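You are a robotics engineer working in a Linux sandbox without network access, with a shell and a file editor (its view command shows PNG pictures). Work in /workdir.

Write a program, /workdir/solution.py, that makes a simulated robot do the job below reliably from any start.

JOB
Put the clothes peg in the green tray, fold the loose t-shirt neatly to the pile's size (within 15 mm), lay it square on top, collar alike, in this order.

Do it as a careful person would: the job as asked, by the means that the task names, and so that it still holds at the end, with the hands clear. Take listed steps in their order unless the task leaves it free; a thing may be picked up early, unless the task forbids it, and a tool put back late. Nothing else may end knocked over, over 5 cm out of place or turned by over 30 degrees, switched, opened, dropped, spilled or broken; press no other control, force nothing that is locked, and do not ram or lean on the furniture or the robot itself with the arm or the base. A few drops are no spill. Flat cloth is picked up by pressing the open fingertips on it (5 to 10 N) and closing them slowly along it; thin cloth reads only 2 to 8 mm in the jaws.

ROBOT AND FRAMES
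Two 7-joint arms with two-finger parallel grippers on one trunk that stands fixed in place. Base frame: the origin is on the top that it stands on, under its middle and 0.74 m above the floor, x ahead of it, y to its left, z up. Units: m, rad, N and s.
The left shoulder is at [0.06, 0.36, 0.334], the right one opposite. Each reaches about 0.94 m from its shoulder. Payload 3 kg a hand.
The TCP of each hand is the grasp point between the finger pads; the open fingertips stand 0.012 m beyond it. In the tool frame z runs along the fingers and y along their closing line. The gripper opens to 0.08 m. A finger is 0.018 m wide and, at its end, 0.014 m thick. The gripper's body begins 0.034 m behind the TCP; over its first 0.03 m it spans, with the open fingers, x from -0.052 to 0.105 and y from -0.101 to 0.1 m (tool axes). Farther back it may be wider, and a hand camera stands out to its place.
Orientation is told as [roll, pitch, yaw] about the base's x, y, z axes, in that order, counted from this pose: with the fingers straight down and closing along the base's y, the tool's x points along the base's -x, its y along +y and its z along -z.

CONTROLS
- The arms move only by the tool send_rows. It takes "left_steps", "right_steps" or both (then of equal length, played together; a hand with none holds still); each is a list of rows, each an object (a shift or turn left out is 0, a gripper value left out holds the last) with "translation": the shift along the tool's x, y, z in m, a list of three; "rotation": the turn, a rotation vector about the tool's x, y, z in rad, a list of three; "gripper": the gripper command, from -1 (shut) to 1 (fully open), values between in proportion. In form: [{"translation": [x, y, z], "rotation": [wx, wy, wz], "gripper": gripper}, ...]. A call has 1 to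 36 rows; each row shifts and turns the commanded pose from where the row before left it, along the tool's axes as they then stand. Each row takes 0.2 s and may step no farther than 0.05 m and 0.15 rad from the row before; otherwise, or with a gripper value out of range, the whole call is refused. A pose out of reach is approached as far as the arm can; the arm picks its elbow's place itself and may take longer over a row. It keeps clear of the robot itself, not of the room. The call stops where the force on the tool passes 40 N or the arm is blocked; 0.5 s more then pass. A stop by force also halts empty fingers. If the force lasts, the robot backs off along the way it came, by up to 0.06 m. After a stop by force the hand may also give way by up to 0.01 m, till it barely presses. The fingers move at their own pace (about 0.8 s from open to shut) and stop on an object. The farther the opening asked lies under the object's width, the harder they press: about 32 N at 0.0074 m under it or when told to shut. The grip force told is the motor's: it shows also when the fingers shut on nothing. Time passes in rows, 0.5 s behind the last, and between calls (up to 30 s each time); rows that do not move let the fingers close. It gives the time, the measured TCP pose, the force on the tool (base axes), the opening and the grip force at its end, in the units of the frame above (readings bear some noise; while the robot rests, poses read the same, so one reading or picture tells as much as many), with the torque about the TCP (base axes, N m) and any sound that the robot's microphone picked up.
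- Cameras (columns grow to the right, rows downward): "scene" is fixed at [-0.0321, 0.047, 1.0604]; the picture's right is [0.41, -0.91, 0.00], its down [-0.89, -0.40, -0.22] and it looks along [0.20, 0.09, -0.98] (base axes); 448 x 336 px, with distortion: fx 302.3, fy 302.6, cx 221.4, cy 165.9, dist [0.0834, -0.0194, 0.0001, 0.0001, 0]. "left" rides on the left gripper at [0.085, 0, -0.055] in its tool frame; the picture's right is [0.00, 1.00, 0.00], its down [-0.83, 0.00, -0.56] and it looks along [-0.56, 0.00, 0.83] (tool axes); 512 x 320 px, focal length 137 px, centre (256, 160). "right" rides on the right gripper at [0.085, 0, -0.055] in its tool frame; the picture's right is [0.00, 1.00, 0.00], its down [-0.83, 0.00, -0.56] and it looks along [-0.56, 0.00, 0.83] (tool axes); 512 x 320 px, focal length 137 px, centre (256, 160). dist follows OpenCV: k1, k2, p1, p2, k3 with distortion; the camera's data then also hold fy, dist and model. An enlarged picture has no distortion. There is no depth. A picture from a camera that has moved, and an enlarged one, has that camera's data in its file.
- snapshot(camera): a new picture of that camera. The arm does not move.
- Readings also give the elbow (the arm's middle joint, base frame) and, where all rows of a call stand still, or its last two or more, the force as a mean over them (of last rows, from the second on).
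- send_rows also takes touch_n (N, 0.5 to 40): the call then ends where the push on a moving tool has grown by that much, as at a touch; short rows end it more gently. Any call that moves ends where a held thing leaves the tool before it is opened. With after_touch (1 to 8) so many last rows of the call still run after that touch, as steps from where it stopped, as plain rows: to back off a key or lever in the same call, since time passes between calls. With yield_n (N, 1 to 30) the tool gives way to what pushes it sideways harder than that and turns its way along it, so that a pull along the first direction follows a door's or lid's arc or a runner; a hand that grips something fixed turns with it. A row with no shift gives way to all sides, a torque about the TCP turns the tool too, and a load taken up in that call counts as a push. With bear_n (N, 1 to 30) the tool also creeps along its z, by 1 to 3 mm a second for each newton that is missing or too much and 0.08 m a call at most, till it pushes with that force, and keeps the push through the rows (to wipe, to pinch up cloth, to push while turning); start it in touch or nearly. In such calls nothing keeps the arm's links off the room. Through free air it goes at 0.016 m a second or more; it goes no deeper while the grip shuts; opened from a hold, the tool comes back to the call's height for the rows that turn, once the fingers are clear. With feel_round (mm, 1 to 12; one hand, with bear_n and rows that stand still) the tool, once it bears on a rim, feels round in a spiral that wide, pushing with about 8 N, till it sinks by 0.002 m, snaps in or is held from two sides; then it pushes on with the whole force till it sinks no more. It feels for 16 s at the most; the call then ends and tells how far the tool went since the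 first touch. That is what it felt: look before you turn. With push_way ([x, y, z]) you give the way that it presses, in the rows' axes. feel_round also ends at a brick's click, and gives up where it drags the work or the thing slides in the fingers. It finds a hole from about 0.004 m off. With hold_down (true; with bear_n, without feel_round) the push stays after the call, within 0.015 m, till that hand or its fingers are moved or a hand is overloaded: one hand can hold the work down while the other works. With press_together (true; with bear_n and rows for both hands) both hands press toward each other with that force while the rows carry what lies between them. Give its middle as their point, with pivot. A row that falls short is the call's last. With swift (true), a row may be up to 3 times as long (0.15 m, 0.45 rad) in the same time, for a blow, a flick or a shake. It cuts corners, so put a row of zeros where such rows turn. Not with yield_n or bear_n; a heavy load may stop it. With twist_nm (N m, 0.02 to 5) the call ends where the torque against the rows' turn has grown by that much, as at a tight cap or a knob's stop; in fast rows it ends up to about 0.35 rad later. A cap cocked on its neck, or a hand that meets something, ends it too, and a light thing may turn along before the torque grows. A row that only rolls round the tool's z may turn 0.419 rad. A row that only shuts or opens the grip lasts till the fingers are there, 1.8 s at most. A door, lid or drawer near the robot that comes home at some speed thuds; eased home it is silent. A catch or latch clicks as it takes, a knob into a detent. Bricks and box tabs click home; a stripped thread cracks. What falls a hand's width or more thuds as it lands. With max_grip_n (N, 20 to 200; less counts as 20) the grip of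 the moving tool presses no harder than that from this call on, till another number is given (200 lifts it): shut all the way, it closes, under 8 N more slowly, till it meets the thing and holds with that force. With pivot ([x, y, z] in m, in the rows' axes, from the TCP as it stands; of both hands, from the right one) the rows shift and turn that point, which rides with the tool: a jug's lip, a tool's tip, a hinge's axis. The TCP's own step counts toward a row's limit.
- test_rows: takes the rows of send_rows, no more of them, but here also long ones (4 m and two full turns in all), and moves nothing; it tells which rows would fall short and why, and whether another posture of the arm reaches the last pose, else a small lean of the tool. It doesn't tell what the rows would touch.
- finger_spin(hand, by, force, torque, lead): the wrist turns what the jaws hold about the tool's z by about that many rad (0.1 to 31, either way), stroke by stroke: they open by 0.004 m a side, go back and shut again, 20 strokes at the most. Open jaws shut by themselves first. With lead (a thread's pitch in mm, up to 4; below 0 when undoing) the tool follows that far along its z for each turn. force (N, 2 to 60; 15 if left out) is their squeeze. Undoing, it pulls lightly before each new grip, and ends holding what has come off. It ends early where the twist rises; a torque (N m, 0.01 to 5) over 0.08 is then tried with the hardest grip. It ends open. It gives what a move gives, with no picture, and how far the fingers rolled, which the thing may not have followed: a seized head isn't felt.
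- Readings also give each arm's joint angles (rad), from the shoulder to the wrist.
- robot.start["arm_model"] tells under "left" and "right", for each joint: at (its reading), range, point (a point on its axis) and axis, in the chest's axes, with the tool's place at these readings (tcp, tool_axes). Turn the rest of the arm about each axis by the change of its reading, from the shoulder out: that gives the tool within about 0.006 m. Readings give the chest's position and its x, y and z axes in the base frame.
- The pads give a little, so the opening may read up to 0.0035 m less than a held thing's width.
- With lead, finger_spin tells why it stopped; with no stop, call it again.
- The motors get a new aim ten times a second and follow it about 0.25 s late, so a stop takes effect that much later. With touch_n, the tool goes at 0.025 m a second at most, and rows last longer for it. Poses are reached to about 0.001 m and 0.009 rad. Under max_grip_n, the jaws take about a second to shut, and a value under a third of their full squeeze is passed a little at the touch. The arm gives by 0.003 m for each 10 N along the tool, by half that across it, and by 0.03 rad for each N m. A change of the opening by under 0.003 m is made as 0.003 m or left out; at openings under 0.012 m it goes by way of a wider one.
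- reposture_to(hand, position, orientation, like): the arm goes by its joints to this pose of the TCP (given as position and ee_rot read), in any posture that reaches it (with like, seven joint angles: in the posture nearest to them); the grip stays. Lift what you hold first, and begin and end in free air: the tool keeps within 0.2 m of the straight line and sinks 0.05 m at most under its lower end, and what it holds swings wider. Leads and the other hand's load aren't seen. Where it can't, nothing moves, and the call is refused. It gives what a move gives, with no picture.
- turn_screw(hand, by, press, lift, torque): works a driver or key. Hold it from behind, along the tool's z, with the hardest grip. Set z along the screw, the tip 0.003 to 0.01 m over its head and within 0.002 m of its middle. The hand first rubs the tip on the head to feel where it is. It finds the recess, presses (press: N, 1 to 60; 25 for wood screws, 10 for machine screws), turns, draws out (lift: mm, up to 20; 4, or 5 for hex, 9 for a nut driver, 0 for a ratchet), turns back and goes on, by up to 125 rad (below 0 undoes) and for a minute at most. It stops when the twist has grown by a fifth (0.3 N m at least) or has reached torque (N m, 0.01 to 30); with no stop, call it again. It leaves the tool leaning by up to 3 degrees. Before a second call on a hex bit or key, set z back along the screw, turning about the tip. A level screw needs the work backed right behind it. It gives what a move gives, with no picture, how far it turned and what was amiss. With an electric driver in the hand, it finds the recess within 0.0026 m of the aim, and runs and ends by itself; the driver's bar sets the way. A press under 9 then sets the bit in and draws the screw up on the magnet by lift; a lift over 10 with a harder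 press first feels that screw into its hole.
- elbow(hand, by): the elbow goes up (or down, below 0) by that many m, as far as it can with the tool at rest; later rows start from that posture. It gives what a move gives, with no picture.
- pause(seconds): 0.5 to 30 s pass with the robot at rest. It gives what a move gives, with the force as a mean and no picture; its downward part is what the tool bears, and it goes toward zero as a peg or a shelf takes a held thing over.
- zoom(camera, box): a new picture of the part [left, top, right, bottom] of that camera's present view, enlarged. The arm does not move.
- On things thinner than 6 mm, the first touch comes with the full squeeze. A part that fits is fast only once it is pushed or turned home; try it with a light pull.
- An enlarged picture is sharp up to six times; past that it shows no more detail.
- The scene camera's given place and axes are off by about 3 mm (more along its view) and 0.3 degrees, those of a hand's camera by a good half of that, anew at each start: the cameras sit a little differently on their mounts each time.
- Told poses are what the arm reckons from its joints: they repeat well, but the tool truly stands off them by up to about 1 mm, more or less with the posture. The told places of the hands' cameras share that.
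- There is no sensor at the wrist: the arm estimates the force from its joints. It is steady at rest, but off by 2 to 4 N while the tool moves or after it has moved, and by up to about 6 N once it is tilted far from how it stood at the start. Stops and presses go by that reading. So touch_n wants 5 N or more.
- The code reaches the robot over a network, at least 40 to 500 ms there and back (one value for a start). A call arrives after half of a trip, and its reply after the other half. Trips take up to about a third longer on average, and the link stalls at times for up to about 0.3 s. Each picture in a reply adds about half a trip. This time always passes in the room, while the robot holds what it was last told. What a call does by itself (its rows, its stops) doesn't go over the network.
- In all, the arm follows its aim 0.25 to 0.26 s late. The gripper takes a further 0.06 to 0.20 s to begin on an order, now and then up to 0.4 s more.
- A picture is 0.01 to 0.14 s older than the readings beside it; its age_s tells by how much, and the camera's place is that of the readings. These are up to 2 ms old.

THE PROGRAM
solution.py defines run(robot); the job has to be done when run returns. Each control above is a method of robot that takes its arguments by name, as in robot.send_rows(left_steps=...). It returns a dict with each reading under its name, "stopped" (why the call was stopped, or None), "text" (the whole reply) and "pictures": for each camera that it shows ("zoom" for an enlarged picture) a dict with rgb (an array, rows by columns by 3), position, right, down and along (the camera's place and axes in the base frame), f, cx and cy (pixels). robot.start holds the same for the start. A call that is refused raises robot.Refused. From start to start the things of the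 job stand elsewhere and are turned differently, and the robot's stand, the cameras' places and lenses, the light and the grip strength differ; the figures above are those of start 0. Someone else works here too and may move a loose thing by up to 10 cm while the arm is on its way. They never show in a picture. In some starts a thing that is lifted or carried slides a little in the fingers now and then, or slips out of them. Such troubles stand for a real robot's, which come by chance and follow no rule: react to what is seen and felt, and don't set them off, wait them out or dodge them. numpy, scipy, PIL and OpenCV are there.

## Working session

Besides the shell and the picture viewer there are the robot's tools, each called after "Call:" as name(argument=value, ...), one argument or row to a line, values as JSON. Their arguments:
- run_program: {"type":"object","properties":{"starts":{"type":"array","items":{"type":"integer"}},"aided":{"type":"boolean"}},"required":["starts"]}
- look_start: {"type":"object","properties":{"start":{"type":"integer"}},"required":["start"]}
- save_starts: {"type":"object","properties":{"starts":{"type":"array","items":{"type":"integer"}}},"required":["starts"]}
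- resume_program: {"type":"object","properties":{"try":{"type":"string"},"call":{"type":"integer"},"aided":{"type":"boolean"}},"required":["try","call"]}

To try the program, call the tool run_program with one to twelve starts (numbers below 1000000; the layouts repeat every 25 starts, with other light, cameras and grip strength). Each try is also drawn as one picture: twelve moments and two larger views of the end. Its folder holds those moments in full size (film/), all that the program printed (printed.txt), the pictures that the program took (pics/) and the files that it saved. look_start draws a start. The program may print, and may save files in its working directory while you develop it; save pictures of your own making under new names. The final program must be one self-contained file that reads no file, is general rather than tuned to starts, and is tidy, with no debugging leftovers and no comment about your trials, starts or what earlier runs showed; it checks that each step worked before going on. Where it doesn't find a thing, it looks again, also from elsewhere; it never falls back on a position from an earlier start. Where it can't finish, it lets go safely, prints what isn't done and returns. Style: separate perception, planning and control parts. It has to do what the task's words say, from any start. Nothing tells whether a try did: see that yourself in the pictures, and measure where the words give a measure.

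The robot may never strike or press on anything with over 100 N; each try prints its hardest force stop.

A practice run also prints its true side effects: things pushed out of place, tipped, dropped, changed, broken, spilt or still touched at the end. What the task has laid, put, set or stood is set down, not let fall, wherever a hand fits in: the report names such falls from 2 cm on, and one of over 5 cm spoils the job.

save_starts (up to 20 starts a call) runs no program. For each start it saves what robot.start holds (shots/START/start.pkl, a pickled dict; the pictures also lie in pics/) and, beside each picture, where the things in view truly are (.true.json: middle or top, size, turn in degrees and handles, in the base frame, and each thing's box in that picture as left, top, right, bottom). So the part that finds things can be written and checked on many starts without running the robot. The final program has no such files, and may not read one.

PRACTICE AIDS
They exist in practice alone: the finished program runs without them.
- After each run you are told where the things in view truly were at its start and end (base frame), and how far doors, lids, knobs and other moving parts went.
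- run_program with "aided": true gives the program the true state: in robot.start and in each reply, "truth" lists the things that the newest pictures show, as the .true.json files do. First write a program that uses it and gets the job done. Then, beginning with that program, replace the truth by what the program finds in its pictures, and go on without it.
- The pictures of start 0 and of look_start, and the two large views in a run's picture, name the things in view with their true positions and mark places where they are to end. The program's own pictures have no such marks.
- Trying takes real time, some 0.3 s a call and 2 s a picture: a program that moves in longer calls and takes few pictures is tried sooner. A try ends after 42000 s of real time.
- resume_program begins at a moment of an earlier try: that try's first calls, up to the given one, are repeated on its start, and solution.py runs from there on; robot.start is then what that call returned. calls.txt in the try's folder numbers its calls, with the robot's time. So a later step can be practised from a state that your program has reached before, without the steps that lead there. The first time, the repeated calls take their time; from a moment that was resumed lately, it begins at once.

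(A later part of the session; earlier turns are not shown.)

```bash
cd /workdir; cat src/50_plan.py
```

```text
# ================================================================ planning: the room and where things can go

SHIRT_EDGE = np.array([(0, 0.159), (0.08, 0.159), (0.16, 0.159), (0.25, 0.2), (0.33, 0.24), (0.385, 0.15), (0.41, 0.09),
                       (0.43, 0.04)])
SPREAD_EDGE = np.array([(-0.01, 0.16), (0.08, 0.16), (0.16, 0.17), (0.25, 0.21), (0.33, 0.24), (0.36, 0.15), (0.38, 0.05)])
RUMPLED_EDGE = np.array([(0.0, 0.16), (0.08, 0.16), (0.17, 0.18), (0.26, 0.18)])
TRAIL_EDGE = np.array([(-0.09, 0.03), (-0.03, 0.06), (0.04, 0.09), (0.11, 0.1), (0.2, 0.1)])
FINGERS_AT_HEM = [(-0.035, 0.15)]
EDGE_INSET, SIDE_INSET, RUMPLED_LENGTH = 0.024, 0.017, 0.24
SPREAD_SPAN, SPREAD_DEPTH, HANG_DRAG = 0.45, 0.33, 0.32


def covered_by(edge):
    """Points all over a shape of which one edge is given; the other one is its mirror image."""
    return np.vstack([edge * [1, share] for share in (1, 0.5, 0, -0.5, -1)])


def area_points(box, spacing=0.04):
    grid = np.meshgrid(*[np.linspace(-s / 2, s / 2, math.ceil(s / spacing) + 1) for s in box.size])
    return box.world(np.stack(grid, -1).reshape(-1, 2))


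def moved(box, centre):
    return Box(centre, box.angle, box.size, box.height)


class Room:
    """The table and what stands on it. The wall runs behind the long edge that is farther from the pile."""

    def __init__(self, table, pile, tray, others):
        if table.size[1] > table.size[0]:
            table = Box(table.centre, table.angle + math.pi / 2, table.size[::-1])
        if table.local(pile.centre)[1] > 0:
            table = Box(table.centre, table.angle + math.pi, table.size)
        self.table, self.pile, self.pile_home, self.tray, self.others = table, pile, pile, tray, others

    def things(self):
        return [self.pile, self.tray, *self.others]

    def level(self, point):
        return max([thing.height for thing in self.things() if thing.gap(point) < 0.02], default=0.0)

    def wall_gap(self, points):
        """Distance from the wall, which is set back a little over the table's length."""
        local = self.table.local(points)
        inside = self.table.size[0] / 2 - 0.03 - np.abs(local[..., 0])
        before = self.table.size[1] / 2 - 0.015 - local[..., 1]
        jamb = np.hypot(np.maximum(inside, 0), np.maximum(before, 0)) + np.minimum(np.maximum(inside, before), 0)
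        return np.minimum(before + 0.095, jamb)

    def fixed_gap(self, points):
        """Distance from everything on the table but the pile."""
        gaps = [dist(points, base) - BASE_RADIUS for base in SHOULDER.values()] + [dist(points, POST_FOOT) - POST_RADIUS]
        return np.min(gaps + [thing.gap(points) for thing in [self.tray, *self.others]], 0)

    def ease(self, hand, points):
        """A rule of thumb for how far (m) points lie inside the area in which a hand can pinch."""
        reach = dist(points, SHOULDER[hand])
        return np.min([reach - 0.2, 0.8 - reach, dist(points, SHOULDER[OTHER[hand]]) - 0.2, dist(points, POST_FOOT) - 0.125,
                       self.wall_gap(points) - 0.11, points[..., 0] - 0.04, *[t.gap(points) - 0.08 for t in self.others]], 0)

    def pair_ease(self, left, right):
        """The same for both hands at once, whose arms must not cross."""
        gaps, sides = [], []
        for point, start, end in ((left, SHOULDER["right"], right), (right, SHOULDER["left"], left)):
            arm = end - start
            share = np.clip(((point - start) * arm).sum(-1) / (arm * arm).sum(-1), 0, 1)
            gaps.append(dist(point, start + share[..., None] * arm))
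            sides.append((left_of(arm) * (point - start)).sum(-1))
        apart = np.where((sides[0] < 0) & (sides[1] > 0), -1, 1) * np.minimum(*gaps)
        return np.min([self.ease("left", left), self.ease("right", right), (apart - 0.03) / 2], 0)

    def stacking_side(self):
        """On which side of the shirt's axis the left hand has to be to lay it on the pile."""
        return 1 if direction(self.pile_home.angle - math.pi / 2)[1] > 0 else -1


class Placements:
    """All ways to put a frame on the table before the robot, thinned out by one demand after another."""

    def __init__(self, room, step, turn):
        grid = np.meshgrid(np.arange(0.04, 0.72, step), np.arange(-0.5, 0.5, step), np.radians(np.arange(0, 360, turn)))
        self.room, self.origin, self.angle = room, np.stack(grid[:2], -1).reshape(-1, 2), grid[2].ravel()
        self.least, self.total = np.full(len(self.angle), 1.0), np.zeros(len(self.angle))
        self.demand(-room.table.gap(self.origin))

    def at(self, along, across):
        way = direction(self.angle)
        return self.origin + along * way + across * left_of(way)

    def demand(self, margin):
        self.least, self.total = np.minimum(self.least, margin), self.total + np.minimum(margin, 0.06)
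        self.keep(self.least >= min(-0.025, self.least.max() - 0.02))

    def keep(self, chosen):
        self.origin, self.angle, self.least, self.total = (a[chosen] for a in (self.origin, self.angle, self.least, self.total))

    def pair(self, along, across):
        """Ease with the left hand at that place and the right hand at its mirror image."""
        return self.room.pair_ease(self.at(along, across), self.at(along, -across))

    def clear(self, points, with_pile):
        """Demands that points lie free of other things."""
        self.keep(np.argsort(-self.score())[:6000])
        cover = np.stack([self.at(*point) for point in points], 1)
        self.demand(np.minimum(self.room.fixed_gap(cover) + 0.005, self.room.pile.gap(cover) if with_pile else 1).min(1))

    def score(self):
        return self.least + 0.007 * self.total

    def best(self, count=1):
        """The best frames that differ from each other, each with its least margin."""
        score, chosen = self.score(), []
        while len(chosen) < count and score.max() > -1:
            i = score.argmax()
            chosen.append((Box(self.origin[i], self.angle[i], (0, 0)), self.least[i]))
            score[dist(self.origin, self.origin[i]) + 0.2 * np.abs(wrap(self.angle - self.angle[i])) < 0.035] = -1
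        return chosen


def flat_places(room, side, with_pile=True):
    """Where the shirt can be laid by its hem, the left hand on the given side, and then be folded and taken away."""
    places, corner = Placements(room, 0.0125, 5), BODY_WIDTH / 2 - 0.01
    places.demand(places.pair(0.017, side * corner))
    places.demand(places.pair(0.4, side * corner) + 0.03)
    places.demand(places.pair(0.22, room.stacking_side() * 0.08))
    for sign in (1, -1):
        for point in ((0.017, sign * corner), (0.3, sign * 0.205), (0.385, sign * 0.074)):
            places.demand(-room.table.gap(places.at(*point)))
        ends = [(places.at(0.017, sign * a), places.at(0.3, sign * b)) for a, b in ((corner, 0.205), (0.04, -0.015))]
        places.demand(np.max([np.min([room.pair_ease(*two[::order]) for two in ends], 0) for order in (1, -1)], 0))
    places.demand(np.max([np.minimum(places.pair(0.385, s * 0.074), places.pair(0.04, s * 0.074)) for s in (1, -1)], 0))
    places.clear(covered_by(np.r_[FINGERS_AT_HEM, SHIRT_EDGE]), with_pile)
    return places


def swap_places(room, side):
    """Where the shirt can be put down by its hem, rumpled, so that the hands can change corners."""
    places, corner = Placements(room, 0.02, 10), BODY_WIDTH / 2 - 0.01
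    for sign in (1, -1):
        places.demand(places.pair(0.017, sign * corner))
        places.demand(-room.table.gap(places.at(0, sign * corner)) - 0.01)
        places.demand(0.03 - room.table.gap(places.at(RUMPLED_LENGTH, sign * corner)))
    places.demand(places.pair(RUMPLED_LENGTH, side * corner) + 0.02)
    places.clear(covered_by(np.r_[FINGERS_AT_HEM, RUMPLED_EDGE]), True)
    return places


def spread_places(room, side, with_pile=True):
    """Where the shirt can be laid by two far corners so that its trailing end can be taken up next."""
    places = Placements(room, 0.02, 10)
    places.demand(places.pair(SPREAD_DEPTH, side * SPREAD_SPAN / 2) + 0.01)
    places.demand(places.pair(0.02, side * 0.15))
    places.demand(places.pair(-0.05, side * SPREAD_SPAN / 2) + 0.045)
    for sign in (1, -1):
        places.demand(-room.table.gap(places.at(0, sign * 0.16)) - 0.01)
        places.demand(-room.table.gap(places.at(SPREAD_DEPTH, sign * SPREAD_SPAN / 2)) - 0.005)
    places.clear(covered_by(SPREAD_EDGE), with_pile)
    return places


def hang_places(room, holder, near):
    """Where one hand can let the shirt's lowest point touch down and draw it out, for the other hand to take."""
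    places = Placements(room, 0.02, 10)
    places.demand(room.ease(holder, places.at(-0.07, 0)) + 0.01)
    for tail in ((0.0, 0.0), (0.1, 0.04), (0.1, -0.04)):
        hands = {holder: places.at(HANG_DRAG, 0), OTHER[holder]: places.at(*tail)}
        places.demand(room.pair_ease(**hands))
        places.demand(-room.table.gap(places.at(*tail)) - 0.04)
    towards = unit(SHOULDER[holder] - SHOULDER[OTHER[holder]])
    places.demand(0.1 * direction(places.angle) @ towards - 0.01)
    places.clear(covered_by(TRAIL_EDGE), True)
    places.least = np.minimum(places.least, 0.05) - 0.05 * dist(places.at(0.19, 0), near)
    return places


# ================================================================ planning: sliding the pile

MOST_SLANT, FINGER_REACH, PUSH_LEAN = 0.45, 0.009, 0.4


def edge_points(box):
    return cut(box.corners()[[0, 1, 2, 3, 0]], [11] * 4)


def no_cloth(points):
    return np.ones(points.shape[:-1])


def pile_gap(room, pile, centres, cloth):
    """Room (m) round the pile at many centres; cloth gives the distance of points from the loose shirt."""
    points = centres[..., None, :] + edge_points(moved(pile, (0, 0)))
    return np.minimum(room.fixed_gap(points), cloth(points)).min(-1)


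def slide_margin(room, pile, cloth, starts, ends):
    """Room to spare (m) as the pile slides straight; it need not have more than it starts with."""
    gaps = [pile_gap(room, pile, starts + share * (ends - starts), cloth) for share in np.linspace(0, 1, 7)]
    return np.minimum(np.min(gaps, 0) - np.minimum(gaps[0], 0.008) + 0.003, -room.table.gap(ends) - 0.1)


def pushed_side(pile, shift):
    """For shifts of the pile: the heading of the side that is pushed and the middle of the fingers, from its centre."""
    quarter = np.round(wrap(heading(shift) - pile.angle) / (math.pi / 2))
    angle, depth = pile.angle + quarter * math.pi / 2, pile.size[quarter.astype(int) % 2] / 2
    slant = wrap(heading(shift) - angle)
    way = direction(angle)
    return angle, slant, -(depth + FINGER_REACH)[..., None] * way - (0.7 * depth * np.tan(slant))[..., None] * left_of(way)


def push_margin(room, pile, starts, ends):
    """Room to spare (m) for pushes from the side by a hand that leans back."""
    starts, ends = np.broadcast_arrays(starts, ends)
    angle, slant, contact = pushed_side(pile, ends - starts)
    way = direction(angle)
    ease = lambda hand, at: np.minimum(room.ease(hand, at - 0.04 * way), 0.255 - np.abs(dist(at - 0.1 * way, SHOULDER[hand]) - 0.55))
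    margins = [0.1 * (MOST_SLANT - np.abs(slant)), slide_margin(room, pile, no_cloth, starts, ends),
               np.max([np.minimum(ease(hand, starts + contact), ease(hand, ends + contact)) for hand in HANDS], 0)]
    margins += [room.fixed_gap(starts + contact - back * way + across * left_of(way)) - 0.012
                for back, across in ((0.015, 0.05), (0.015, -0.05), (0.05, 0.0))]
    return np.min(margins, 0)


def slide_stops(pile, goal, margin_of):
    """The stops of the shortest way, of one or two straight legs, by which the pile gets to a goal; or None."""
    if dist(pile.centre, goal) < 0.004 or margin_of(pile.centre, goal) > 0:
        return [goal]
    vias = area_points(Box((pile.centre + goal) / 2, pile.angle, (0.36, 0.36)), 0.02)
    margin = np.minimum(margin_of(pile.centre, vias), margin_of(vias, goal))
    cost = dist(vias, pile.centre) + dist(vias, goal) - 4 * np.minimum(margin, 0.02) + 10 * (margin <= 0)
    return [vias[cost.argmin()], goal] if margin.max() > 0 else None


def drag_stops(room, goal, cloth):
    pile = moved(goal, room.pile.centre)
    return slide_stops(pile, goal.centre, functools.partial(slide_margin, room, pile, cloth))


def homeward_stops(room, pile):
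    return slide_stops(pile, room.pile_home.centre, functools.partial(push_margin, room, pile))


def is_home(room, pile):
    return dist(pile.centre, room.pile_home.centre) < 0.025 and abs(wrap(pile.angle - room.pile_home.angle)) < 0.2


def pile_spots(room):
    return area_points(Box(room.pile_home.centre, room.table.angle, (0.599, 0.279)), 0.02)


def parking_place(room, cloth):
    """Where the pile leaves enough room to spread and fold the shirt, as near its home as can be."""
    home, spots, scores = room.pile_home, pile_spots(room), []
    for places_for, edge in ((flat_places, SHIRT_EDGE), (spread_places, SPREAD_EDGE)):
        by_side = []
        for places in (places_for(room, side, False) for side in (1, -1)):
            places.keep(np.argsort(-places.least)[:200])
            cover = np.stack([places.at(*point) for point in covered_by(edge)], 1)
            by_side.append([np.minimum(places.least, moved(home, s).gap(cover).min(1) - 0.012).max() for s in spots])
        scores.append(np.max(by_side, 0))
    worth = np.minimum(scores, 0.03).T @ [1, 0.5] - 0.02 * dist(spots, home.centre) - 0.004 * (dist(spots, room.pile.centre) > 0.015)
    options = (moved(home, spot) for spot in spots[np.argsort(-worth)[:60]])
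    return next((pile for pile in options if drag_stops(room, pile, cloth)), room.pile)


# ================================================================ planning: moves

HOVER, PINCH_HEIGHT, BITE, SCOOP, BOTH_LAYERS = 0.115, 0.0138, 0.032, 0.06, 0.0026
PINCH_TURNS, CROSS_GRIPS, LAST_ROLL = (0.0, math.pi / 2), (0.06, 0.067, 0.074), 0.35


class Move:
    """Waypoints of one hand or both from taking hold to letting go, how far each may be bent, and how to let go.

    Hanging cloth is left to come to rest before the landing, which is made of so many last waypoints."""

    def __init__(self, paths, slack, step=0.035, inward=(0.0, 0.0), thickness=0.0, release=0.02, wipe=(0.0, 0.0),
                 twist=0.7, either_way=True, landing=0, rest=0.5):
        self.paths, self.slack = {hand: np.array(path) for hand, path in paths.items()}, list(slack)
        self.step, self.inward, self.release, self.wipe = step, np.array(inward), release, np.broadcast_to(wipe, (2, 2))
        self.thickness, self.twist, self.either_way, self.landing, self.rest = thickness, twist, either_way, landing, rest

    def pinch_start(self, grip):
        """The pose of the open hand, and how far it goes along the fingers' line as they close.

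        At an edge the inner finger thus stands still, so that it does not draw the cloth along."""
        share = np.clip(2 * tool_axes(grip[3:])[:2, 1] @ self.inward, -1, 1)
        angles, sweep = grip[3:] + [share * SCOOP, 0, 0], share * BITE / 2
< truncated lines 291-312 >
... 2]


def bar_in(frame, along, across, z):
    """The bar with the left hand at that place in a frame and the right hand at its mirror image."""
    return bar(frame.world([along, across]), frame.world([along, -across]), z)


def paths_of(bars):
    """Waypoints of both hands for a series of bars; the fingers close across the bar."""
    return {hand: [pose(b[:2] + sign * b[4] * direction(b[3]), b[2], b[3]) for b in bars]
            for hand, sign in zip(HANDS, (1, -1))}


def lift_to(start, goal, lean=(0.0, 0.0)):
    """Bars that rise from start to the height of goal and turn over to it."""
    first = start + np.r_[lean, 0.5 * (goal[2] - start[2]), 0, 0]
    top = np.r_[0.75 * first[:2] + 0.25 * goal[:2], goal[2], start[3], (start[4] + goal[4]) / 2]
    legs = math.ceil(abs(goal[3] - start[3]) / 0.5 + 1e-6)
    return [first, *np.linspace(top, goal, legs + 1)]


def pinch_pose(room, corner, turn):
    """A hold just inside a corner, or as much farther in as keeps the fingers off other things."""
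    points = corner.point + np.arange(0.014, 0.1, 0.012)[:, None] * corner.inward
    gaps = np.minimum(room.fixed_gap(points), room.pile.gap(points))
    return pose(points[np.argmax(np.minimum(gaps, 0.033))], PINCH_HEIGHT, heading(corner.inward) + turn)


def hang_move(hand, grip, frame):
    """Lifts the shirt by one point till it hangs free, then draws it out on the table with its lowest point last."""
    yaw = grip[5] + wrap(frame.angle - grip[5], math.pi)
    stops = [(-0.07, 0.58), (-0.07, 0.53), (HANG_DRAG, 0.22)]
    path = [grip, raised(grip, 0.3)] + [pose(frame.world([along, 0]), z, yaw) for along, z in stops]
    return Move({hand: path}, [PINCHING, ALOFT, ALOFT, ALOFT, ALOFT], step=0.045)


def spread_move(grips, span, frame, side):
    """Draws two held points apart in the air and lays what hangs between them on the table."""
    across = side * min(span, SPREAD_SPAN) / 2
    stops = [(-0.06, 0.44), (-0.06, 0.33), (SPREAD_DEPTH - 0.05, 0.07), (SPREAD_DEPTH, 0.025)]
    lay = [bar_in(frame, along, across, z) for along, z in stops]
    start = bar(grips["left"][:2], grips["right"][:2], np.mean([grip[2] for grip in grips.values()]))
    lift = lift_to(start, lay[0])
    paths = {hand: np.array(path) for hand, path in paths_of([start, *lift, *lay[1:]]).items()}
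    for hand, path in paths.items():
        twist = wrap(grips[hand][5] - start[3], math.pi)
        path[:, 5] += grips[hand][5] - start[3] - twist
        path[1, 5] += twist / 2
        path[0] = grips[hand]
    return Move(paths, [PINCHING] + [ALOFT] * (len(lift) + 1) + [LOW, SETTING_DOWN], step=0.04, release=0.035,
                wipe=0.03 * direction(frame.angle), landing=3)


def hem_move(left, right, inward, frame, side, length=SHIRT_LENGTH):
    """Lifts the shirt by the corners of its hem and lays it down collar first, with the hem at the frame's origin."""
    grips = [a + SIDE_INSET * unit(b - a) + EDGE_INSET * inward for a, b in ((left, right), (right, left))]
    across = side * (BODY_WIDTH / 2 - SIDE_INSET)
    stops = [(length + 0.015, 0.47), (length + 0.005, 0.43), (0.085, 0.1), (0.0, 0.022)]
    lay = [bar_in(frame, 0.015 + along, across, z) for along, z in stops]
    start = bar(*grips, PINCH_HEIGHT)
    lift = lift_to(start, lay[0], 0.1 * inward)
    return Move(paths_of([start, *lift, *lay[1:]]), [PINCHING] + [ALOFT] * (len(lift) + 1) + [LOW, SETTING_DOWN],
                step=0.04, inward=inward, release=0.018, wipe=-0.03 * direction(frame.angle), landing=3)


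def fold_arc(grip, goal, yaw, z_end, steepness):
    rise = steepness * dist(grip, goal) / 2
    heights = [PINCH_HEIGHT, 0.02 + 0.6 * rise, 0.022 + rise, max(0.022 + 0.55 * rise, z_end + 0.01), z_end]
    return [pose(grip + share * (goal - grip), z, yaw) for share, z in zip((0, 0.15, 0.5, 0.85, 1), heights)]


def fold_moves(arcs, thickness, wipe):
    """A fold along two arcs, for either sharing of them between the hands."""
    return [Move(dict(zip(HANDS, arcs[::order])), [PINCHING, LOW, LOW, LOW, SETTING_DOWN], step=0.03,
                 inward=unit(wipe), thickness=thickness, wipe=wipe) for order in (1, -1)]


def side_fold_moves(shape, side, lines):
    """Folds one side with its sleeve, so that the fold lies that far across at the hem and at the sleeve."""
    sleeve = side * shape.edge(side, 0.29, 0.32).mean()
    along = 0.315 if sleeve > BODY_WIDTH / 2 + 0.02 else 0.33
    outer = side * min(side * shape.edge(side, along - 0.01, along + 0.01).mean() - EDGE_INSET, 0.2)
    hem = shape.edge(side, 0.015, 0.04).mean() - side * EDGE_INSET
    grips = [(shape.end(-1, hem - side * 0.02, hem).mean() + SIDE_INSET, hem), (along, outer)]
    arcs = [fold_arc(shape.at(a, c), shape.at(a, 2 * line + side * bend - c), shape.frame.angle, z_end, 0.85)
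            for (a, c), line, bend, z_end in zip(grips, lines, (0.013, 0.018), (0.028, 0.034))]
    return fold_moves(arcs, BOTH_LAYERS, -side * 0.02 * left_of(direction(shape.frame.angle)))


def cross_fold_moves(shape, length):
    """Folds the hem's end of a strip over onto the collar's end, which keeps the given length."""
    neck = shape.neck()[0]
    line, moves = neck - length - 0.021, []
    upper, lower = shape.middle(neck - 0.15, neck - 0.06).mean(), shape.middle(0.015, 0.05).mean()
    for half in CROSS_GRIPS:
        arcs = [fold_arc(shape.at(EDGE_INSET, lower + across), shape.at(2 * line - EDGE_INSET, upper + across),
                         shape.frame.angle + math.pi / 2, 0.05, 0.9) for across in (half, -half)]
        moves += fold_moves(arcs, BOTH_LAYERS, 0.02 * direction(shape.frame.angle))
    return moves


def bars_over(pile, across):
    """Bars by which a folded shirt that hangs from its fold is laid on the pile, collar first."""
    stops = ((0.13, 0.3), (0.13, 0.228), (0.01, 0.125), (0.012 - pile.size[0] / 2, 0.027))
    return [bar_in(pile, along, -across, pile.height + z) for along, z in stops]


def stack_move(shape, pile, side, inset=EDGE_INSET):
    """Lifts the folded shirt that far in from its fold and lays it on the pile face up."""
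    across, inward = side * max(shape.width(0.02, 0.05).mean() / 2 - 0.014, 0.076), direction(shape.frame.angle)
    start, lay = bar_in(shape.frame, inset, across, 0.0162), bars_over(pile, across + side * 0.002)
    lift = lift_to(start, lay[0], 0.08 * inward)
    paths = paths_of([start, *lift, *lay[1:]])
    for path in paths.values():
        path[-1][3] = LAST_ROLL * math.sin(pile.angle - path[-1][5])
    return Move(paths, [PINCHING] + [LEANING] * (len(lift) + 3), inward=inward, thickness=1.5 * BOTH_LAYERS, release=0.03,
                wipe=-0.02 * direction(pile.angle), twist=0.4, landing=3, rest=2.0)


def ideal_shape(frame, start=0.0, half_width=1.0):
    """The outline that a shirt lying in a frame has once it is folded in to a half width and up to a start."""
    edge = cut(np.r_[SHIRT_EDGE, SHIRT_EDGE[::-1] * [1, -1], SHIRT_EDGE[:1]], [80] * 16)
    return Shape(frame.world(np.clip(edge, (start, -half_width), (1.0, half_width))), frame.world([start, 0]), frame.angle)


def hem_corners(frame, side):
    """The corners of the hem of a shirt lying in a frame, the one on the given side first."""
    return [frame.world([0, sign * BODY_WIDTH / 2]) for sign in (side, -side)]


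class Workplace:
    """Frames in which the shirt can be worked on while the pile stands where it does, each with the left hand's side."""

    START, LANDING, WHOLE = slice(5), slice(-6, None), slice(None)

    def __init__(self, planner):
        self.planner, self.room = planner, planner.room

    def rehearsed(self, places, steps_at):
        """The best of some places in which the arms have room for all steps; a step is a choice of moves and a part."""
        options, rated = [(margin, frame, side) for side in (1, -1) for frame, margin in places(self.room, side).best(6)], []
        for margin, frame, side in sorted(options, key=lambda option: -option[0]):
            least = margin + 0.015
            for moves, part in steps_at(frame, side):
                least = min(least, self.planner.spare_for(moves, part)) if least > -0.03 else least
            rated.append((least, frame, side))
            if sum(option[0] > 0.006 for option in rated) == 2:
                break
        rated.sort(key=lambda option: -min(option[0], 0.006))
        return [option[1:] for option in rated[:3] if option[0] >= min(rated[0][0] - 0.002, 0.005)]

    def folding(self):
        def steps_at(frame, side):
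            flat, strip, package = ideal_shape(frame), ideal_shape(frame, 0.0, 0.09), ideal_shape(frame, 0.21, 0.09)
            return [([stack_move(package, self.room.pile, self.room.stacking_side())], self.START),
                    ([hem_move(*hem_corners(frame, side), direction(frame.angle), frame, side)], self.LANDING),
                    (cross_fold_moves(strip, 0.217)[::-1][:2], self.WHOLE),
                    *[(side_fold_moves(flat, sign, (sign * 0.09,) * 2), self.WHOLE) for sign in (1, -1)]]

        return self.rehearsed(flat_places, steps_at)

    def swapping(self):
        def steps_at(frame, side):
            inward = direction(frame.angle)
            return [([hem_move(*hem_corners(frame, -side), inward, *self.folding[0])], self.WHOLE),
                    ([hem_move(*hem_corners(frame, side), inward, frame, side, RUMPLED_LENGTH)], self.LANDING)]

        return self.rehearsed(swap_places, steps_at)

    def spreading(self):
        def steps_at(frame, side):
            grips = {hand: path[0] for hand, path in paths_of([bar_in(frame, 0.2, side * 0.2, PINCH_HEIGHT)]).items()}
            return [([spread_move(grips, SPREAD_SPAN, frame, side)], self.LANDING),
                    ([hem_move(*hem_corners(frame, side), direction(frame.angle), frame, side)], self.START)]

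        return self.rehearsed(spread_places, steps_at)


def stacking_options(planner, cloth):
    """The pile as it stands, then where else both hands are likely to reach over it and it can be pushed home from."""
    room, home, options = planner.room, planner.room.pile_home, []
    for turn in (0.0, 0.18, -0.18, 0.36, -0.36):
        turned, spots = Box(home.centre, home.angle + turn, home.size, home.height), pile_spots(room)
        fit = (pile_gap(room, turned, spots, cloth) > 0.006) & (dist(spots, home.centre) >= (abs(turn) - 0.18) / 1.5)
        options += [moved(turned, spot) for spot in spots[fit]]
    poses = {hand: np.array(path) for hand, path in paths_of(
        [b for pile in options for b in bars_over(pile, room.stacking_side() * 0.083)[::3]]).items()}
    poses["left"][:, 5] += math.pi
    for hand in HANDS:
        poses[hand][:, 3:5] = np.clip(likely_lean(hand, poses), np.negative(LEANING[:2]), LEANING[:2])
    worth = np.minimum(planner.standing_spare(poses).reshape(-1, 2).min(1), 0.012) - [
        0.1 * dist(pile.centre, home.centre) + 0.04 * abs(pile.angle - home.angle) - 0.01 * is_home(room, pile) for pile in options]
    if worth.max() < 0.015 or is_home(room, room.pile):
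        yield room.pile
    for pile in (options[i] for i in np.argsort(-worth)[:80]):
        if drag_stops(room, pile, cloth) and (is_home(room, pile) or homeward_stops(room, pile)):
            yield pile


def stacking_place(planner, package):
    """Where the pile has to stand for both hands to lay the folded shirt on it."""
    room, standing, rated = planner.room, planner.room.pile, []
    for pile in itertools.islice(stacking_options(planner, box_around(package.outline).gap), 25):
        room.pile = pile
        rated.append((planner.spare_for([stack_move(package, pile, room.stacking_side())]), pile))
        room.pile = standing
        if rated[-1][0] > (0.004 if pile is standing else 0.01):
            break
    return max(rated, key=lambda option: option[0], default=(0, standing))[1]


def drag_moves(pile, shift, turn):
    """Slides and turns the bare pile with the open fingertips of either hand on top."""
    start, z = pile.centre - 0.1 * shift, pile.height + 0.008
    yaws = {hand: heading(start - SHOULDER[hand]) for hand in sorted(HANDS, key=lambda hand: abs(dist(start, SHOULDER[hand]) - 0.5))}
    return [Move({hand: [pose(start, z, yaw, lean), pose(start + shift, z, yaw + turn, lean)]}, [RIGID] * 2,
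                 twist=0.5, either_way=False) for lean in (0.0, 0.3, 0.55) for hand, yaw in yaws.items()]


def push_moves(pile, goal, turn):
    """Slides the pile from the side with the open fingers of either hand, which leans back to clear what lies on it."""
    angle, _, contact = pushed_side(pile, goal - pile.centre)
    way, yaw = direction(angle), float(angle) + math.pi
    stops = [(pile.centre + contact - 0.018 * way, yaw), (goal + turn_2d(turn) @ contact, yaw + turn)]
    stops.append((stops[1][0] - 0.02 * way, yaw + turn))
    return [Move({hand: [pose(xy, 0.018, y, PUSH_LEAN) for xy, y in stops]}, [(0.0, 0.05, 0.0)] * 3, twist=0.0, either_way=False)
            for hand in sorted(HANDS, key=lambda hand: dist(SHOULDER[hand], goal))]


def handover_place(room, cloth):
    """A free place on the table that both hands reach."""
    spots = area_points(WORK_AREA, 0.02)
    margins = [room.ease(hand, spots) - 0.1 for hand in HANDS] + [
        gap - 0.1 for gap in (-room.table.gap(spots), room.fixed_gap(spots), room.pile.gap(spots), 0.03 - cloth.depth(spots))]
    return Box(spots[np.argmax(np.min(margins, 0))], 0.0, PEG_SIZE)


def peg_moves(planner, peg, tray):
    """Takes the peg across its middle and sets it down along the tray, leaning no more than the room demands."""
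    options = []
    for hand, roll, pitch, turn, skew in itertools.product(HANDS, (0, 0.2, -0.2), np.linspace(-0.6, 0.6, 7),
                                                           np.add.outer((0, math.pi), (0, 0.3, -0.3, 0.55, -0.55)).ravel(),
                                                           (0, 0.4, -0.4)):
        z = 0.0145 + tip_rise(pitch) + 0.03 * abs(roll)
        sweep = wrap(heading(tray.centre - SHOULDER[hand]) - heading(peg.centre - SHOULDER[hand]))
        yaw = peg.angle + turn
        end = yaw + sweep + wrap(tray.angle + skew - yaw - sweep, math.pi)
        path = [pose(peg.centre, z, yaw, pitch, roll), pose(peg.centre, 0.13, yaw, pitch, roll),
                pose(tray.centre, 0.2, end, pitch, roll), pose(tray.centre, z + 0.006, end, pitch, roll)]
        options.append((hand, path, 0.03 * abs(roll) + 0.012 * (abs(pitch) + abs(wrap(turn, math.pi)) + abs(skew))))
    worth = np.concatenate([np.minimum(planner.standing_spare({hand: [o[1][::3] for o in options if o[0] == hand]}).min(-1), 0.02)
                            for hand in HANDS]) - [o[2] for o in options]
    return (Move({options[i][0]: options[i][1]}, [RIGID, LOW, LOW, (0.1, 0.15, 0.1)], step=0.045, release=0.028,
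                 twist=0.0, either_way=False) for i in np.argsort(-worth))
```

```bash
cd /workdir; cat src/60_control.py; cat dev/hooks.py
```

```text
# ================================================================ control

CLEAR_HEIGHT = 0.2


class Hands:
    """Moves the two arms; every move is rehearsed first and checked afterwards."""

    def __init__(self, robot, planner):
        self.robot, self.planner, self.reading = robot, planner, robot.start
        self.told_shut = dict.fromkeys(HANDS, False)

    def call(self, control, **arguments):
        reply = getattr(self.robot, control)(**arguments)
        if "left_position" in reply:
            self.reading = reply
        return reply

    def send(self, rows, **options):
        for hand in rows:
            if "gripper" in rows[hand][-1]:
                self.told_shut[hand] = rows[hand][-1]["gripper"] == -1
        return self.call("send_rows", **{hand + "_steps": rows[hand] for hand in rows}, **options)

    def joints(self, hands=HANDS):
        return {hand: np.array(self.reading[hand + "_joint angles"]) for hand in hands}

    def pose(self, hand):
        now = np.r_[self.reading[hand + "_position"], self.reading[hand + "_ee_rot"]]
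        now[:3] += lean_shift(tool_axes(now[3:]))
        now[5] = self.planner.arms[hand].yaw_of(self.joints()[hand], now[5])
        return now

    def opening(self, hand):
        return self.reading[hand + "_gripper_width"]

    def force(self, hand):
        return np.array(self.reading[hand + "_force"])

    def holds(self, hand):
        return self.told_shut[hand] and self.opening(hand) > 0.0007

    def play(self, paths, step=0.045, opening=None, **options):
        """Sends rows through the waypoints. Returns whether the hands got to the last one."""
        paths = {hand: np.vstack([self.pose(hand), path]) for hand, path in paths.items()}
        counts, rows = steps_needed(paths.values(), step, 0.105), {}
        grip = {} if opening is None else {"gripper": 2 * opening / FULL_OPENING - 1}
        tracks = {hand: cut(path, counts) for hand, path in paths.items()}
        for hand, track in tracks.items():
            axes = tool_axes(track[:, 3:])
            shifts = np.einsum("nji,nj->ni", axes[:-1], np.diff(track[:, :3] - lean_shift(axes), axis=0))
            turns = Rotation.from_matrix(axes[:-1].swapaxes(1, 2) @ axes[1:]).as_rotvec()
            rows[hand] = [{"translation": s.tolist(), "rotation": t.tolist(), **grip} for s, t in zip(shifts, turns)]
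        for first in range(0, counts.sum(), 36):
            last = min(first + 36, counts.sum())
            reply = self.send({hand: rows[hand][first:last] for hand in rows}, **options)
            if reply["stopped"] or any(dist(self.pose(hand)[:3], tracks[hand][last, :3]) > 0.012 for hand in rows):
                return False
        return True

    def move(self, paths, slack, least=-0.02, **options):
        """Like play, after bending the hands' angles so that the arms stay clear."""
        paths = {hand: [self.pose(hand), *path] for hand, path in paths.items()}
        route, spare = self.planner.route(self.joints(), paths, [RIGID, *slack])
        if spare < least:
            raise NoRoom("there is no room for the arms to make a move")
        return self.play({hand: path[1:] for hand, path in route.items()}, **options)

    def set_opening(self, hands, opening):
        self.send(dict.fromkeys(hands, [{"gripper": 2 * opening / FULL_OPENING - 1}]))

    def reposture(self, hand, posture):
        goal = self.planner.arms[hand].pose_at(posture)
        tcp = goal[:3] - lean_shift(tool_axes(goal[3:]))
        try:
            self.call("reposture_to", hand=hand, position=tcp.tolist(), orientation=wrap(goal[3:]).tolist(),
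                      like=posture.tolist())
        except self.robot.Refused:
            return False
        return np.abs(self.joints()[hand] - posture).max() < 0.5 and dist(self.pose(hand)[:3], goal[:3]) < 0.02

    def swing(self, hand, posture):
        """Takes one arm to a posture by its joints or, where the robot finds that too narrow, by rows along that way."""
        if self.reposture(hand, posture):
            return True
        path = self.planner.swing_path(hand, self.joints()[hand], posture)
        track = cut(np.array([[self.pose(hand), *path]]), [2] * len(path))
        spare = self.planner.rehearse(self.joints(), {hand: track})[0]
        return (spare - np.minimum(spare[0] - 0.004, 0)).min() > -0.008 and self.play({hand: path})

    def go_to(self, goals):
        """Brings the arms into the given postures through free air; draws them back first where no way is free."""
        barred, leasts = [], [0.0, -0.004, -0.012, -0.02]
        while leasts and len(barred) < 16:
            swings = self.planner.transit(self.joints(), goals, barred, leasts[0])
            if swings is None:
                del leasts[0]
                for hand in goals:
                    self.draw_back(hand, max(self.pose(hand)[2], 0.28), 0.09)
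                continue
            for hand, posture in swings:
                before = self.joints()
                if not self.swing(hand, posture):
                    barred.append((hand, before, posture))
                    break
            else:
                return
        raise NoRoom("the arms found no free way")

    def draw_back(self, hand, height, wanted):
        path = self.planner.way_out(self.joints(), hand, self.pose(hand), height, wanted)
        path = path[dist(path, self.pose(hand)) > 0.005]
        if len(path):
            self.play({hand: path})

    def rise(self, hands=HANDS):
        for hand in hands:
            if self.pose(hand)[2] < CLEAR_HEIGHT - 0.03:
                self.draw_back(hand, CLEAR_HEIGHT, COMFORT)

    def picture(self, hand, spot, radius):
        """A sharp picture of a round part of the table from where the hand is."""
        wide = self.call("snapshot", camera=hand)["pictures"][hand]
        box = window(wide, spot, radius)
        return self.call("zoom", camera=hand, box=box)["pictures"]["zoom"] if box else wide

    def look(self, spot, radius, holder=None, highest=0.48):
        """Brings a free hand over a spot, the other one out of the way unless it is the holder, and takes a picture."""
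        free = [hand for hand in HANDS if hand != holder]
        staying = self.joints([holder] if holder else [])
        hand, posture = self.planner.viewpoint(spot, min(0.03 + 1.45 * radius, highest), free, staying)
        self.rise(free)
        self.go_to({**{other: self.planner.park(other, spot, posture[None]) for other in free if other != hand}, hand: posture})
        return self.picture(hand, spot, radius)

    def hover(self, route, idle):
        """Brings the hands to the first waypoints of a route and the idle arms to their postures."""
        self.rise(list(route) + [hand for hand in idle if not self.holds(hand)])
        free = {hand: posture for hand, posture in idle.items() if not self.holds(hand)}
        self.go_to({**free, **{hand: self.planner.arms[hand].posture(path[0]) for hand, path in route.items()}})
        for hand, path in route.items():
            path[:, 5] += 2 * math.pi * round((self.pose(hand)[5] - path[0, 5]) / (2 * math.pi))

    def descend(self, route, opening, **options):
        """Goes down from the start of a route to where it takes hold. Returns whether the hands got there."""
        return (self.play({hand: [path[1]] for hand, path in route.items()}, opening=opening)
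                and self.play({hand: [path[2]] for hand, path in route.items()}, step=0.015, **options))

    def shut(self, sweeps, thickness=0.0):
        """Closes the fingers slowly while each hand goes that far along their line.

        Returns the hands that hold nothing, or nothing of that thickness."""
        grips = np.linspace(2 * max(map(self.opening, sweeps)) / FULL_OPENING - 1, -1, 5)[1:]
        rows = {hand: [{"translation": [0, sweep / len(grips), 1e-4], "gripper": grip} for grip in grips] + [{"gripper": -1}]
                for hand, sweep in sweeps.items()}
        if self.send(rows)["stopped"]:
            self.set_opening(sweeps, 0)
        return [hand for hand in sweeps if not self.holds(hand) or self.opening(hand) < thickness]

    def pinch(self, route, move):
        """Presses the open fingertips on the cloth where a route takes hold and closes them along it.

        A hand that has caught too little tries again, a little farther in."""
        starts = {hand: move.pinch_start(path[2]) for hand, path in route.items()}
        if not self.descend({hand: [*path[:2], starts[hand][0]] for hand, path in route.items()}, BITE):
            raise Trouble("the fingers did not get down to the shirt")
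        thin = self.shut({hand: sweep for hand, (_, sweep) in starts.items()}, move.thickness)
        for again in (1, 2):
            if thin:
                goals = {hand: starts[hand][0] + again * np.r_[0.003 * move.inward, -0.0005, 0, 0, 0] for hand in thin}
                self.set_opening(thin, 0.016)
                self.play({hand: [raised(self.pose(hand), goal[2] + 0.025)] for hand, goal in goals.items()})
                self.play({hand: [raised(goal, goal[2] + 0.025)] * 2 + [goal] for hand, goal in goals.items()}, 0.013, BITE)
                thin = self.shut({hand: starts[hand][1] for hand in thin})
        if thin:
            raise Trouble("the fingers got no hold of the shirt")

    def carry(self, paths, step):
        if not self.play(paths, step=step) or not all(self.holds(hand) for hand in paths):
            raise Trouble("what was carried did not get to its place")

    def let_go(self, move, route):
        """Opens a little, slides the fingers off what they held and lifts them to the route's last waypoints."""
        self.set_opening(list(route), move.release)
        if move.wipe.any():
            self.play({hand: [path[-2]] for hand, path in route.items()}, step=0.015)
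        self.play({hand: [raised(self.pose(hand), self.pose(hand)[2] + 0.04), path[-1]] for hand, path in route.items()})

    def take(self, moves, **choice):
        """Takes hold of the cloth for one of the moves. Returns that move and its route."""
        move, route, idle = self.planner.choose(moves, **choice)
        empty = {hand: path for hand, path in route.items() if not self.holds(hand)}
        self.hover(empty, idle)
        self.pinch(empty, move)
        return move, route

    def refit(self, move, route=None):
        """The route of a move whose hold has been taken, fitted to how the arms really stand."""
        paths, slack = move.in_full()
        paths = {hand: np.vstack([self.pose(hand), path[3:]]) for hand, path in (route or paths).items()}
        fits = []
        for freedom in (0.3, 0.5, 0.7) if route else (1.0, 1.0, 1.0):
            if all(spare < 0.002 for _, spare in fits):
                fits.append(self.planner.route(self.joints(), paths, freedom * np.array([RIGID, *slack[3:]])))
        route, spare = max(fits, key=lambda fit: fit[1])
        if spare < -0.02:
            raise NoRoom("there is no room for the arms to make a move")
        return {hand: path[1:] for hand, path in route.items()}

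    def lay(self, move, route=None):
        """Goes on with a move whose hold has been taken, and lets go."""
        route = self.refit(move, route)
        self.carry({hand: path[:-2 - move.landing] for hand, path in route.items()}, move.step)
        if move.landing:
            self.call("pause", seconds=move.rest)
            self.carry({hand: path[-2 - move.landing:-2] for hand, path in route.items()}, move.step)
        self.let_go(move, route)

    def handle(self, moves, **choice):
        """Makes one of the moves with the cloth from taking hold to letting go. Returns that move."""
        move, route = self.take(moves, **choice)
        self.lay(move, route)
        return move

    def drag(self, moves):
        """Bears down lightly with the open fingertips and slides what lies under them."""
        _, route, idle = self.planner.choose(moves)
        self.hover(route, idle)
        (hand, path), = route.items()
        self.descend(route, 0.075, touch_n=5)
        now = self.pose(hand)
        self.play({hand: [raised(path[3], now[2])]}, step=0.012, bear_n=4, push_way=(-tool_axes(now[3:])[2]).tolist())
        self.rise()

    def push(self, route, idle):
        self.hover(route, idle)
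        if self.descend(route, 0.075, touch_n=12):
            self.play({hand: path[3:-2] for hand, path in route.items()}, step=0.02)
        self.rise()

    def set_down(self, spot):
        """Lowers whatever the hands still hold, near a spot if it hangs high, then opens and lifts them."""
        high = [hand for hand in HANDS if self.holds(hand) and self.pose(hand)[2] > 0.06]
        for hand in HANDS:
            if hand not in high:
                self.set_opening([hand], 0.035)
                self.rise([hand])
        try:
            if len(high) == 1 and self.pose(high[0])[2] > 0.16:
                hand, now = high[0], self.pose(high[0])
                path = np.array([pose(spot, now[2], now[5]), pose(spot, 0.1, now[5])])
                self.go_to({OTHER[hand]: self.planner.park(OTHER[hand], spot, self.planner.arms[hand].easy_posture(path))})
                self.move({hand: path}, [ALOFT, ALOFT])
            if high:
                self.move({hand: [pose(self.pose(hand)[:2], self.planner.room.level(self.pose(hand)[:2]) + 0.035,
                                       self.pose(hand)[5])] for hand in high}, [LEANING])
        except NoRoom:
            pass
        if high:
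            self.set_opening(high, 0.035)
        self.rise()


# ---- dev hooks
import os, sys, time, pickle, traceback, copy
CAP=125; LOG=open('log.txt','w'); CALLS=open('calllog.txt','w'); T0=time.time(); STATE={'n':0,'truth':None,'looks':[]}
np.set_printoptions(precision=3,suppress=True,linewidth=200)
def startno(): return int(os.getcwd().split('start')[-1].split('_')[0])
def log(*a):
    for f in (LOG,CALLS): print(f"[{STATE['n']} {(time.time()-T0)/60:.0f}m]",*a,file=f,flush=True)
def truth_of(r,name):
    return [t for t in (r.get('truth') or []) if isinstance(t,dict) and t.get('name')==name]
class LogRobot:
    def __init__(s,r): s.r=r; s.start=r.start; s.Refused=r.Refused; s.t=time.process_time()
    def __getattr__(s,name):
        def call(**k):
            if time.time()-T0>60*CAP: raise TimeoutError
            t=time.time(); cpu=time.process_time()-s.t
            try: r=getattr(s.r,name)(**k)
            except s.r.Refused as e:
                log(f'{name} REFUSED {str(e)[:200]}'); s.t=time.process_time(); raise
            STATE['n']+=1; s.t=time.process_time(); n=len(k.get('left_steps') or k.get('right_steps') or [])
            w=lambda *a:print(*a,file=CALLS,flush=True)
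            w(f'#{STATE["n"]} {name} {k.get("hand") or k.get("camera") or n} cpu {cpu:.1f} real {time.time()-t:.1f}s t={r.get("time_s")}')
            if r.get('stopped'): log('STOPPED',name,r['stopped'])
            if 'left_position' in r:
                for h in HANDS:
                    if h==k.get('hand') or h+'_steps' in k: w(f'    {h} p={r.get(h+"_position")} rot={r.get(h+"_ee_rot")} F={r.get(h+"_force")} w={r.get(h+"_gripper_width")} g={r.get(h+"_grasp_force")} J={r[h+"_joint angles"]}')
            extra=[l for l in r['text'].split('\n') if l and not l.startswith(('left_','right_','time_s','chest','left joints','right joints','taken','stops so far')) and 'times; it has' not in l]
            if extra: w('    TEXT',' | '.join(extra)[:400])
            for c in truth_of(r,'orange t-shirt')[:1]:
                STATE['truth']=c
                if name=='zoom': w('    TRUTH',c)
            return r
        return call
def brief(x):
    if isinstance(x,Box): return f'Box({x.centre},{math.degrees(x.angle):.0f},{x.size})'
    if isinstance(x,Cloth): return f'Cloth({x.centre},area {x.size:.3f},print {x.shows_print},whole {x.whole})'
    if isinstance(x,Shape): return f'Shape({brief(x.frame)})'
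    if isinstance(x,Corner): return f'Corner({x.point},{x.angle:.1f})'
    if isinstance(x,(list,tuple)): return '('+','.join(map(brief,x[:4]))+')'
    if isinstance(x,dict) or callable(x) or isinstance(x,(Job,Hands,Room)) or hasattr(x,'__next__'): return ''
    if isinstance(x,Move): return 'Move'
    return f'{x:.3f}' if isinstance(x,float) else str(x)
def traced(f,enter=True):
    def g(*a,**k):
        if enter: log('>',f.__name__,*map(brief,a))
        try: r=f(*a,**k)
        except Trouble as e: log('!',f.__name__,e); raise
        if r is not None or not enter: log('<',f.__name__,brief(r))
        return r
    return g
for _n in 'carry_peg drag_pile hang_and_spread spread_by lay_by_hem fold_and_stack take_off_pile'.split(): setattr(Job,_n,traced(getattr(Job,_n)))
for _n in 'see_pile peg_is_in_tray peg_in lay_flat'.split(): setattr(Job,_n,traced(getattr(Job,_n),False))
Hands.set_down=traced(Hands.set_down); Workplace.rehearsed=traced(Workplace.rehearsed,False)
for _n in 'parking_place stacking_place strip_fault package_fault stack_fault'.split(): globals()[_n]=traced(globals()[_n],False)
_find_cloth=find_cloth
def find_cloth(picture,spot,room,z=0.004):
    c=_find_cloth(picture,spot,room,z); job=STATE['job']
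    STATE['looks'].append(dict(n=STATE['n'],spot=spot,z=z,truth=STATE['truth'],boxes={k:vars(getattr(room,k)).copy() for k in ('table','pile','pile_home','tray')},others=[vars(b) for b in room.others],work_spot=job.work_spot,stage=sys._getframe(2).f_code.co_name))
    pickle.dump(STATE['looks'],open('looks.pkl','wb')); log('cloth',brief(c),'hem',c and brief(c.hem()))
    return c
_flat=lies_flat
def lies_flat(s,t):
    r=_flat(s,t); log('flat?',r,brief(s),'neck',np.array(s.neck()),'sides',np.array([[sd*s.edge(sd,*p).mean() for p in ((0.03,0.1),(0.1,0.2),(0.27,0.34))] for sd in (1,-1)]).ravel()); return r
_route=ArmPlanner.route; _choose=ArmPlanner.choose
def why(s,joints,route):
    sp=s.rehearse(joints,{h:cut(p[None],steps_needed(route.values(),0.07,0.35)) for h,p in route.items()})[0]
    names=['wall','foot','pole','obase','base','low','under','limit']
    for t,n in zip(s.room.things(),['pile','tray']+['sign']*9): names+=[n]*(1+(t.height>0.08))
    names=[h[0]+'.'+n for h in [h for h in joints if h not in route]+list(route) if h in route for n in names+['reach']]+['arms']
    at=np.cumsum(steps_needed(route.values(),0.07,0.35))
    return ' '.join(f'{names[i]}@{np.searchsorted(at,sp[:,i].argmin())+1}/{len(at)}:{sp[:,i].min():.3f}' for i in np.argsort(sp.min(0))[:2] if sp[:,i].min()<0.008)
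def _r(s,joints,*a,**k):
    r=_route(s,joints,*a,**k); STATE.setdefault('sp',[]).append(round(r[1],3))
    if r[1]<0.008: print('    route',sys._getframe(1).f_code.co_name,why(s,joints,r[0]),file=CALLS)
    return r
def _c(s,*a,**k):
    STATE['sp']=[]
    try: r=_choose(s,*a,**k)
    except Trouble: log('choose FAILED',STATE['sp']); raise
    log('choose',STATE['sp'][-6:],len(STATE['sp']),{h:(p[1,:2].round(3).tolist(),p[-2,:2].round(3).tolist()) for h,p in r[1].items()}); return r
ArmPlanner.route=_r; ArmPlanner.choose=_c
_shut=Hands.shut
def _s(s,hands,*a):
    r=_shut(s,hands,*a); log('shut',{h:f'{s.opening(h)*1e4:.0f}/{s.force(h)[2]:.0f}N' for h in hands}); return r
Hands.shut=_s
def restore(job,path,n):
    L=[l for l in pickle.load(open(path+'/looks.pkl','rb')) if l['n']<=n][-1]; b={k:Box(**v) for k,v in L['boxes'].items()}
    room=job.planner.room=Room(b['table'],b['pile_home'],b['tray'],[Box(**v) for v in L['others']]); room.pile=b['pile']
    job.work_spot=L['work_spot']; job.shirt_spot=L['spot']; STATE['n']=n
def run(robot):
    if 'arm_model' not in robot.start: robot.start['arm_model']=pickle.load(open(f'/workdir/shots/{startno()%25}/start.pkl','rb'))['arm_model']
    robot=LogRobot(robot); job=STATE['job']=Job(robot)
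    try: experiment(job)
    except (Trouble,robot.Refused) as e: log('GAVE UP',e); print('Not done',job.undone,e)
    except Exception: log(traceback.format_exc()); print('CRASH'); return
    job.finish(); log('END')
def experiment(job): job.do()
_move=Hands.move
def _m(s,paths,slack,**k):
    try: return _move(s,paths,slack,**k)
    except NoRoom:
        P={h:np.array([s.pose(h),*p]) for h,p in paths.items()}; c=steps_needed(P.values(),0.07,0.35)
        sp=s.planner.rehearse(s.joints(),{h:cut(p[None],c) for h,p in P.items()})[0]; log('NOROOM',sp.min(0),sp.argmin(0),P); raise
Hands.move=_m
_transit=ArmPlanner.transit
def _t(s,joints,goals,barred,least):
    r=_transit(s,joints,goals,barred,least)
    if r is None:
        log('TRANSIT',least,{h:s.arms[h].pose_at(q) for h,q in joints.items()},{h:s.arms[h].pose_at(q) for h,q in goals.items()},len(barred)); pickle.dump((joints,goals),open('transit.pkl','wb'))
    return r
ArmPlanner.transit=_t
def measure(shape,tag):
    n=shape.neck(); mm=lambda a:(np.array(a)*1000).round().astype(int)
    log(tag,brief(shape),'neck',mm(n),'ends',mm(shape.end(-1,-0.07,0.07)[::2]),mm(shape.end(1,-0.07,0.07)[::2]),'edges',mm(shape.edge(1,0.02,n[0]-0.04)),mm(shape.edge(-1,0.02,n[0]-0.04)))
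    t=STATE['truth']
    if t: log('  truth',mm(shape.frame.local(np.array(t['own_corners']+[t['neck']])[:,:2])).tolist(),'rect',mm(shape.frame.local(np.array(t['corners'])[:,:2])).tolist(),t['top_z'],t['lies_open'])
def on_pile(job,pile):
    pic=job.hands.look(pile.centre,0.18); t=STATE['truth']; mm=lambda a:(np.array(a)*1000).round().astype(int)
    if t: log('  final',mm(pile.local(np.array(t['own_corners']+[t['neck']])[:,:2])).tolist(),'rect',mm(pile.local(np.array(t['corners'])[:,:2])).tolist(),t['top_z'],t['lies_open'])
_see=Job.fold
def _ss(s,*a):
    r=_see(s,*a)
    try: measure(r,'shape')
    except Exception as e: log('measure',e)
    return r
Job.fold=_ss
_sf=stack_fault
def stack_fault(pic,pile):
    t=STATE['truth']; mm=lambda a:(np.array(a)*1000).round().astype(int); STATE['looks'].append({**STATE['looks'][-1],'n':STATE['n'],'truth':t,'stage':'stack','spot':pile.centre,'z':0.056,'boxes':{**STATE['looks'][-1]['boxes'],'pile':vars(pile).copy()}}); pickle.dump(STATE['looks'],open('looks.pkl','wb'))
    if t: log('  final',mm(pile.local(np.array(t['own_corners']+[t['neck']])[:,:2])).tolist(),'rect',mm(pile.local(np.array(t['corners'])[:,:2])).tolist(),t['top_z'],t['lies_open'])
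    return _sf(pic,pile)
def peek(job,hand,spot,offset,z,yaw,r=0.08):
    p=pose(np.array(spot)+offset,z,yaw); job.hands.rise(); job.hands.go_to({OTHER[hand]:job.planner.park(OTHER[hand],np.array(spot)),hand:job.planner.arms[hand].posture(p)})
    return job.hands.picture(hand,np.array(spot),r)
def use_true_room(job):
    sys.path.insert(0,'/workdir/dev'); from truthroom import truth_room
    r=truth_room(startno()); a=heading(r['along'])
    table=Box(r['along']*(r['s0']+r['s1'])/2+r['back']*(r['front_t']+r['back_t']+0.015)/2,a,(r['s1']-r['s0'],r['back_t']+0.015-r['front_t']))
    job.planner.room=Room(table,Box(r['pile']['centre'][:2],math.radians(r['pile']['yaw']+90),(0.229,0.189),0.042),Box(r['tray']['centre'][:2],math.radians(r['tray']['yaw']),(0.13,0.10),0.028),[Box(r['sign'],a,(0.21,0.117),0.134)])
    job.work_spot=job.shirt_spot=np.array(r['heap']['centre'][:2])
```

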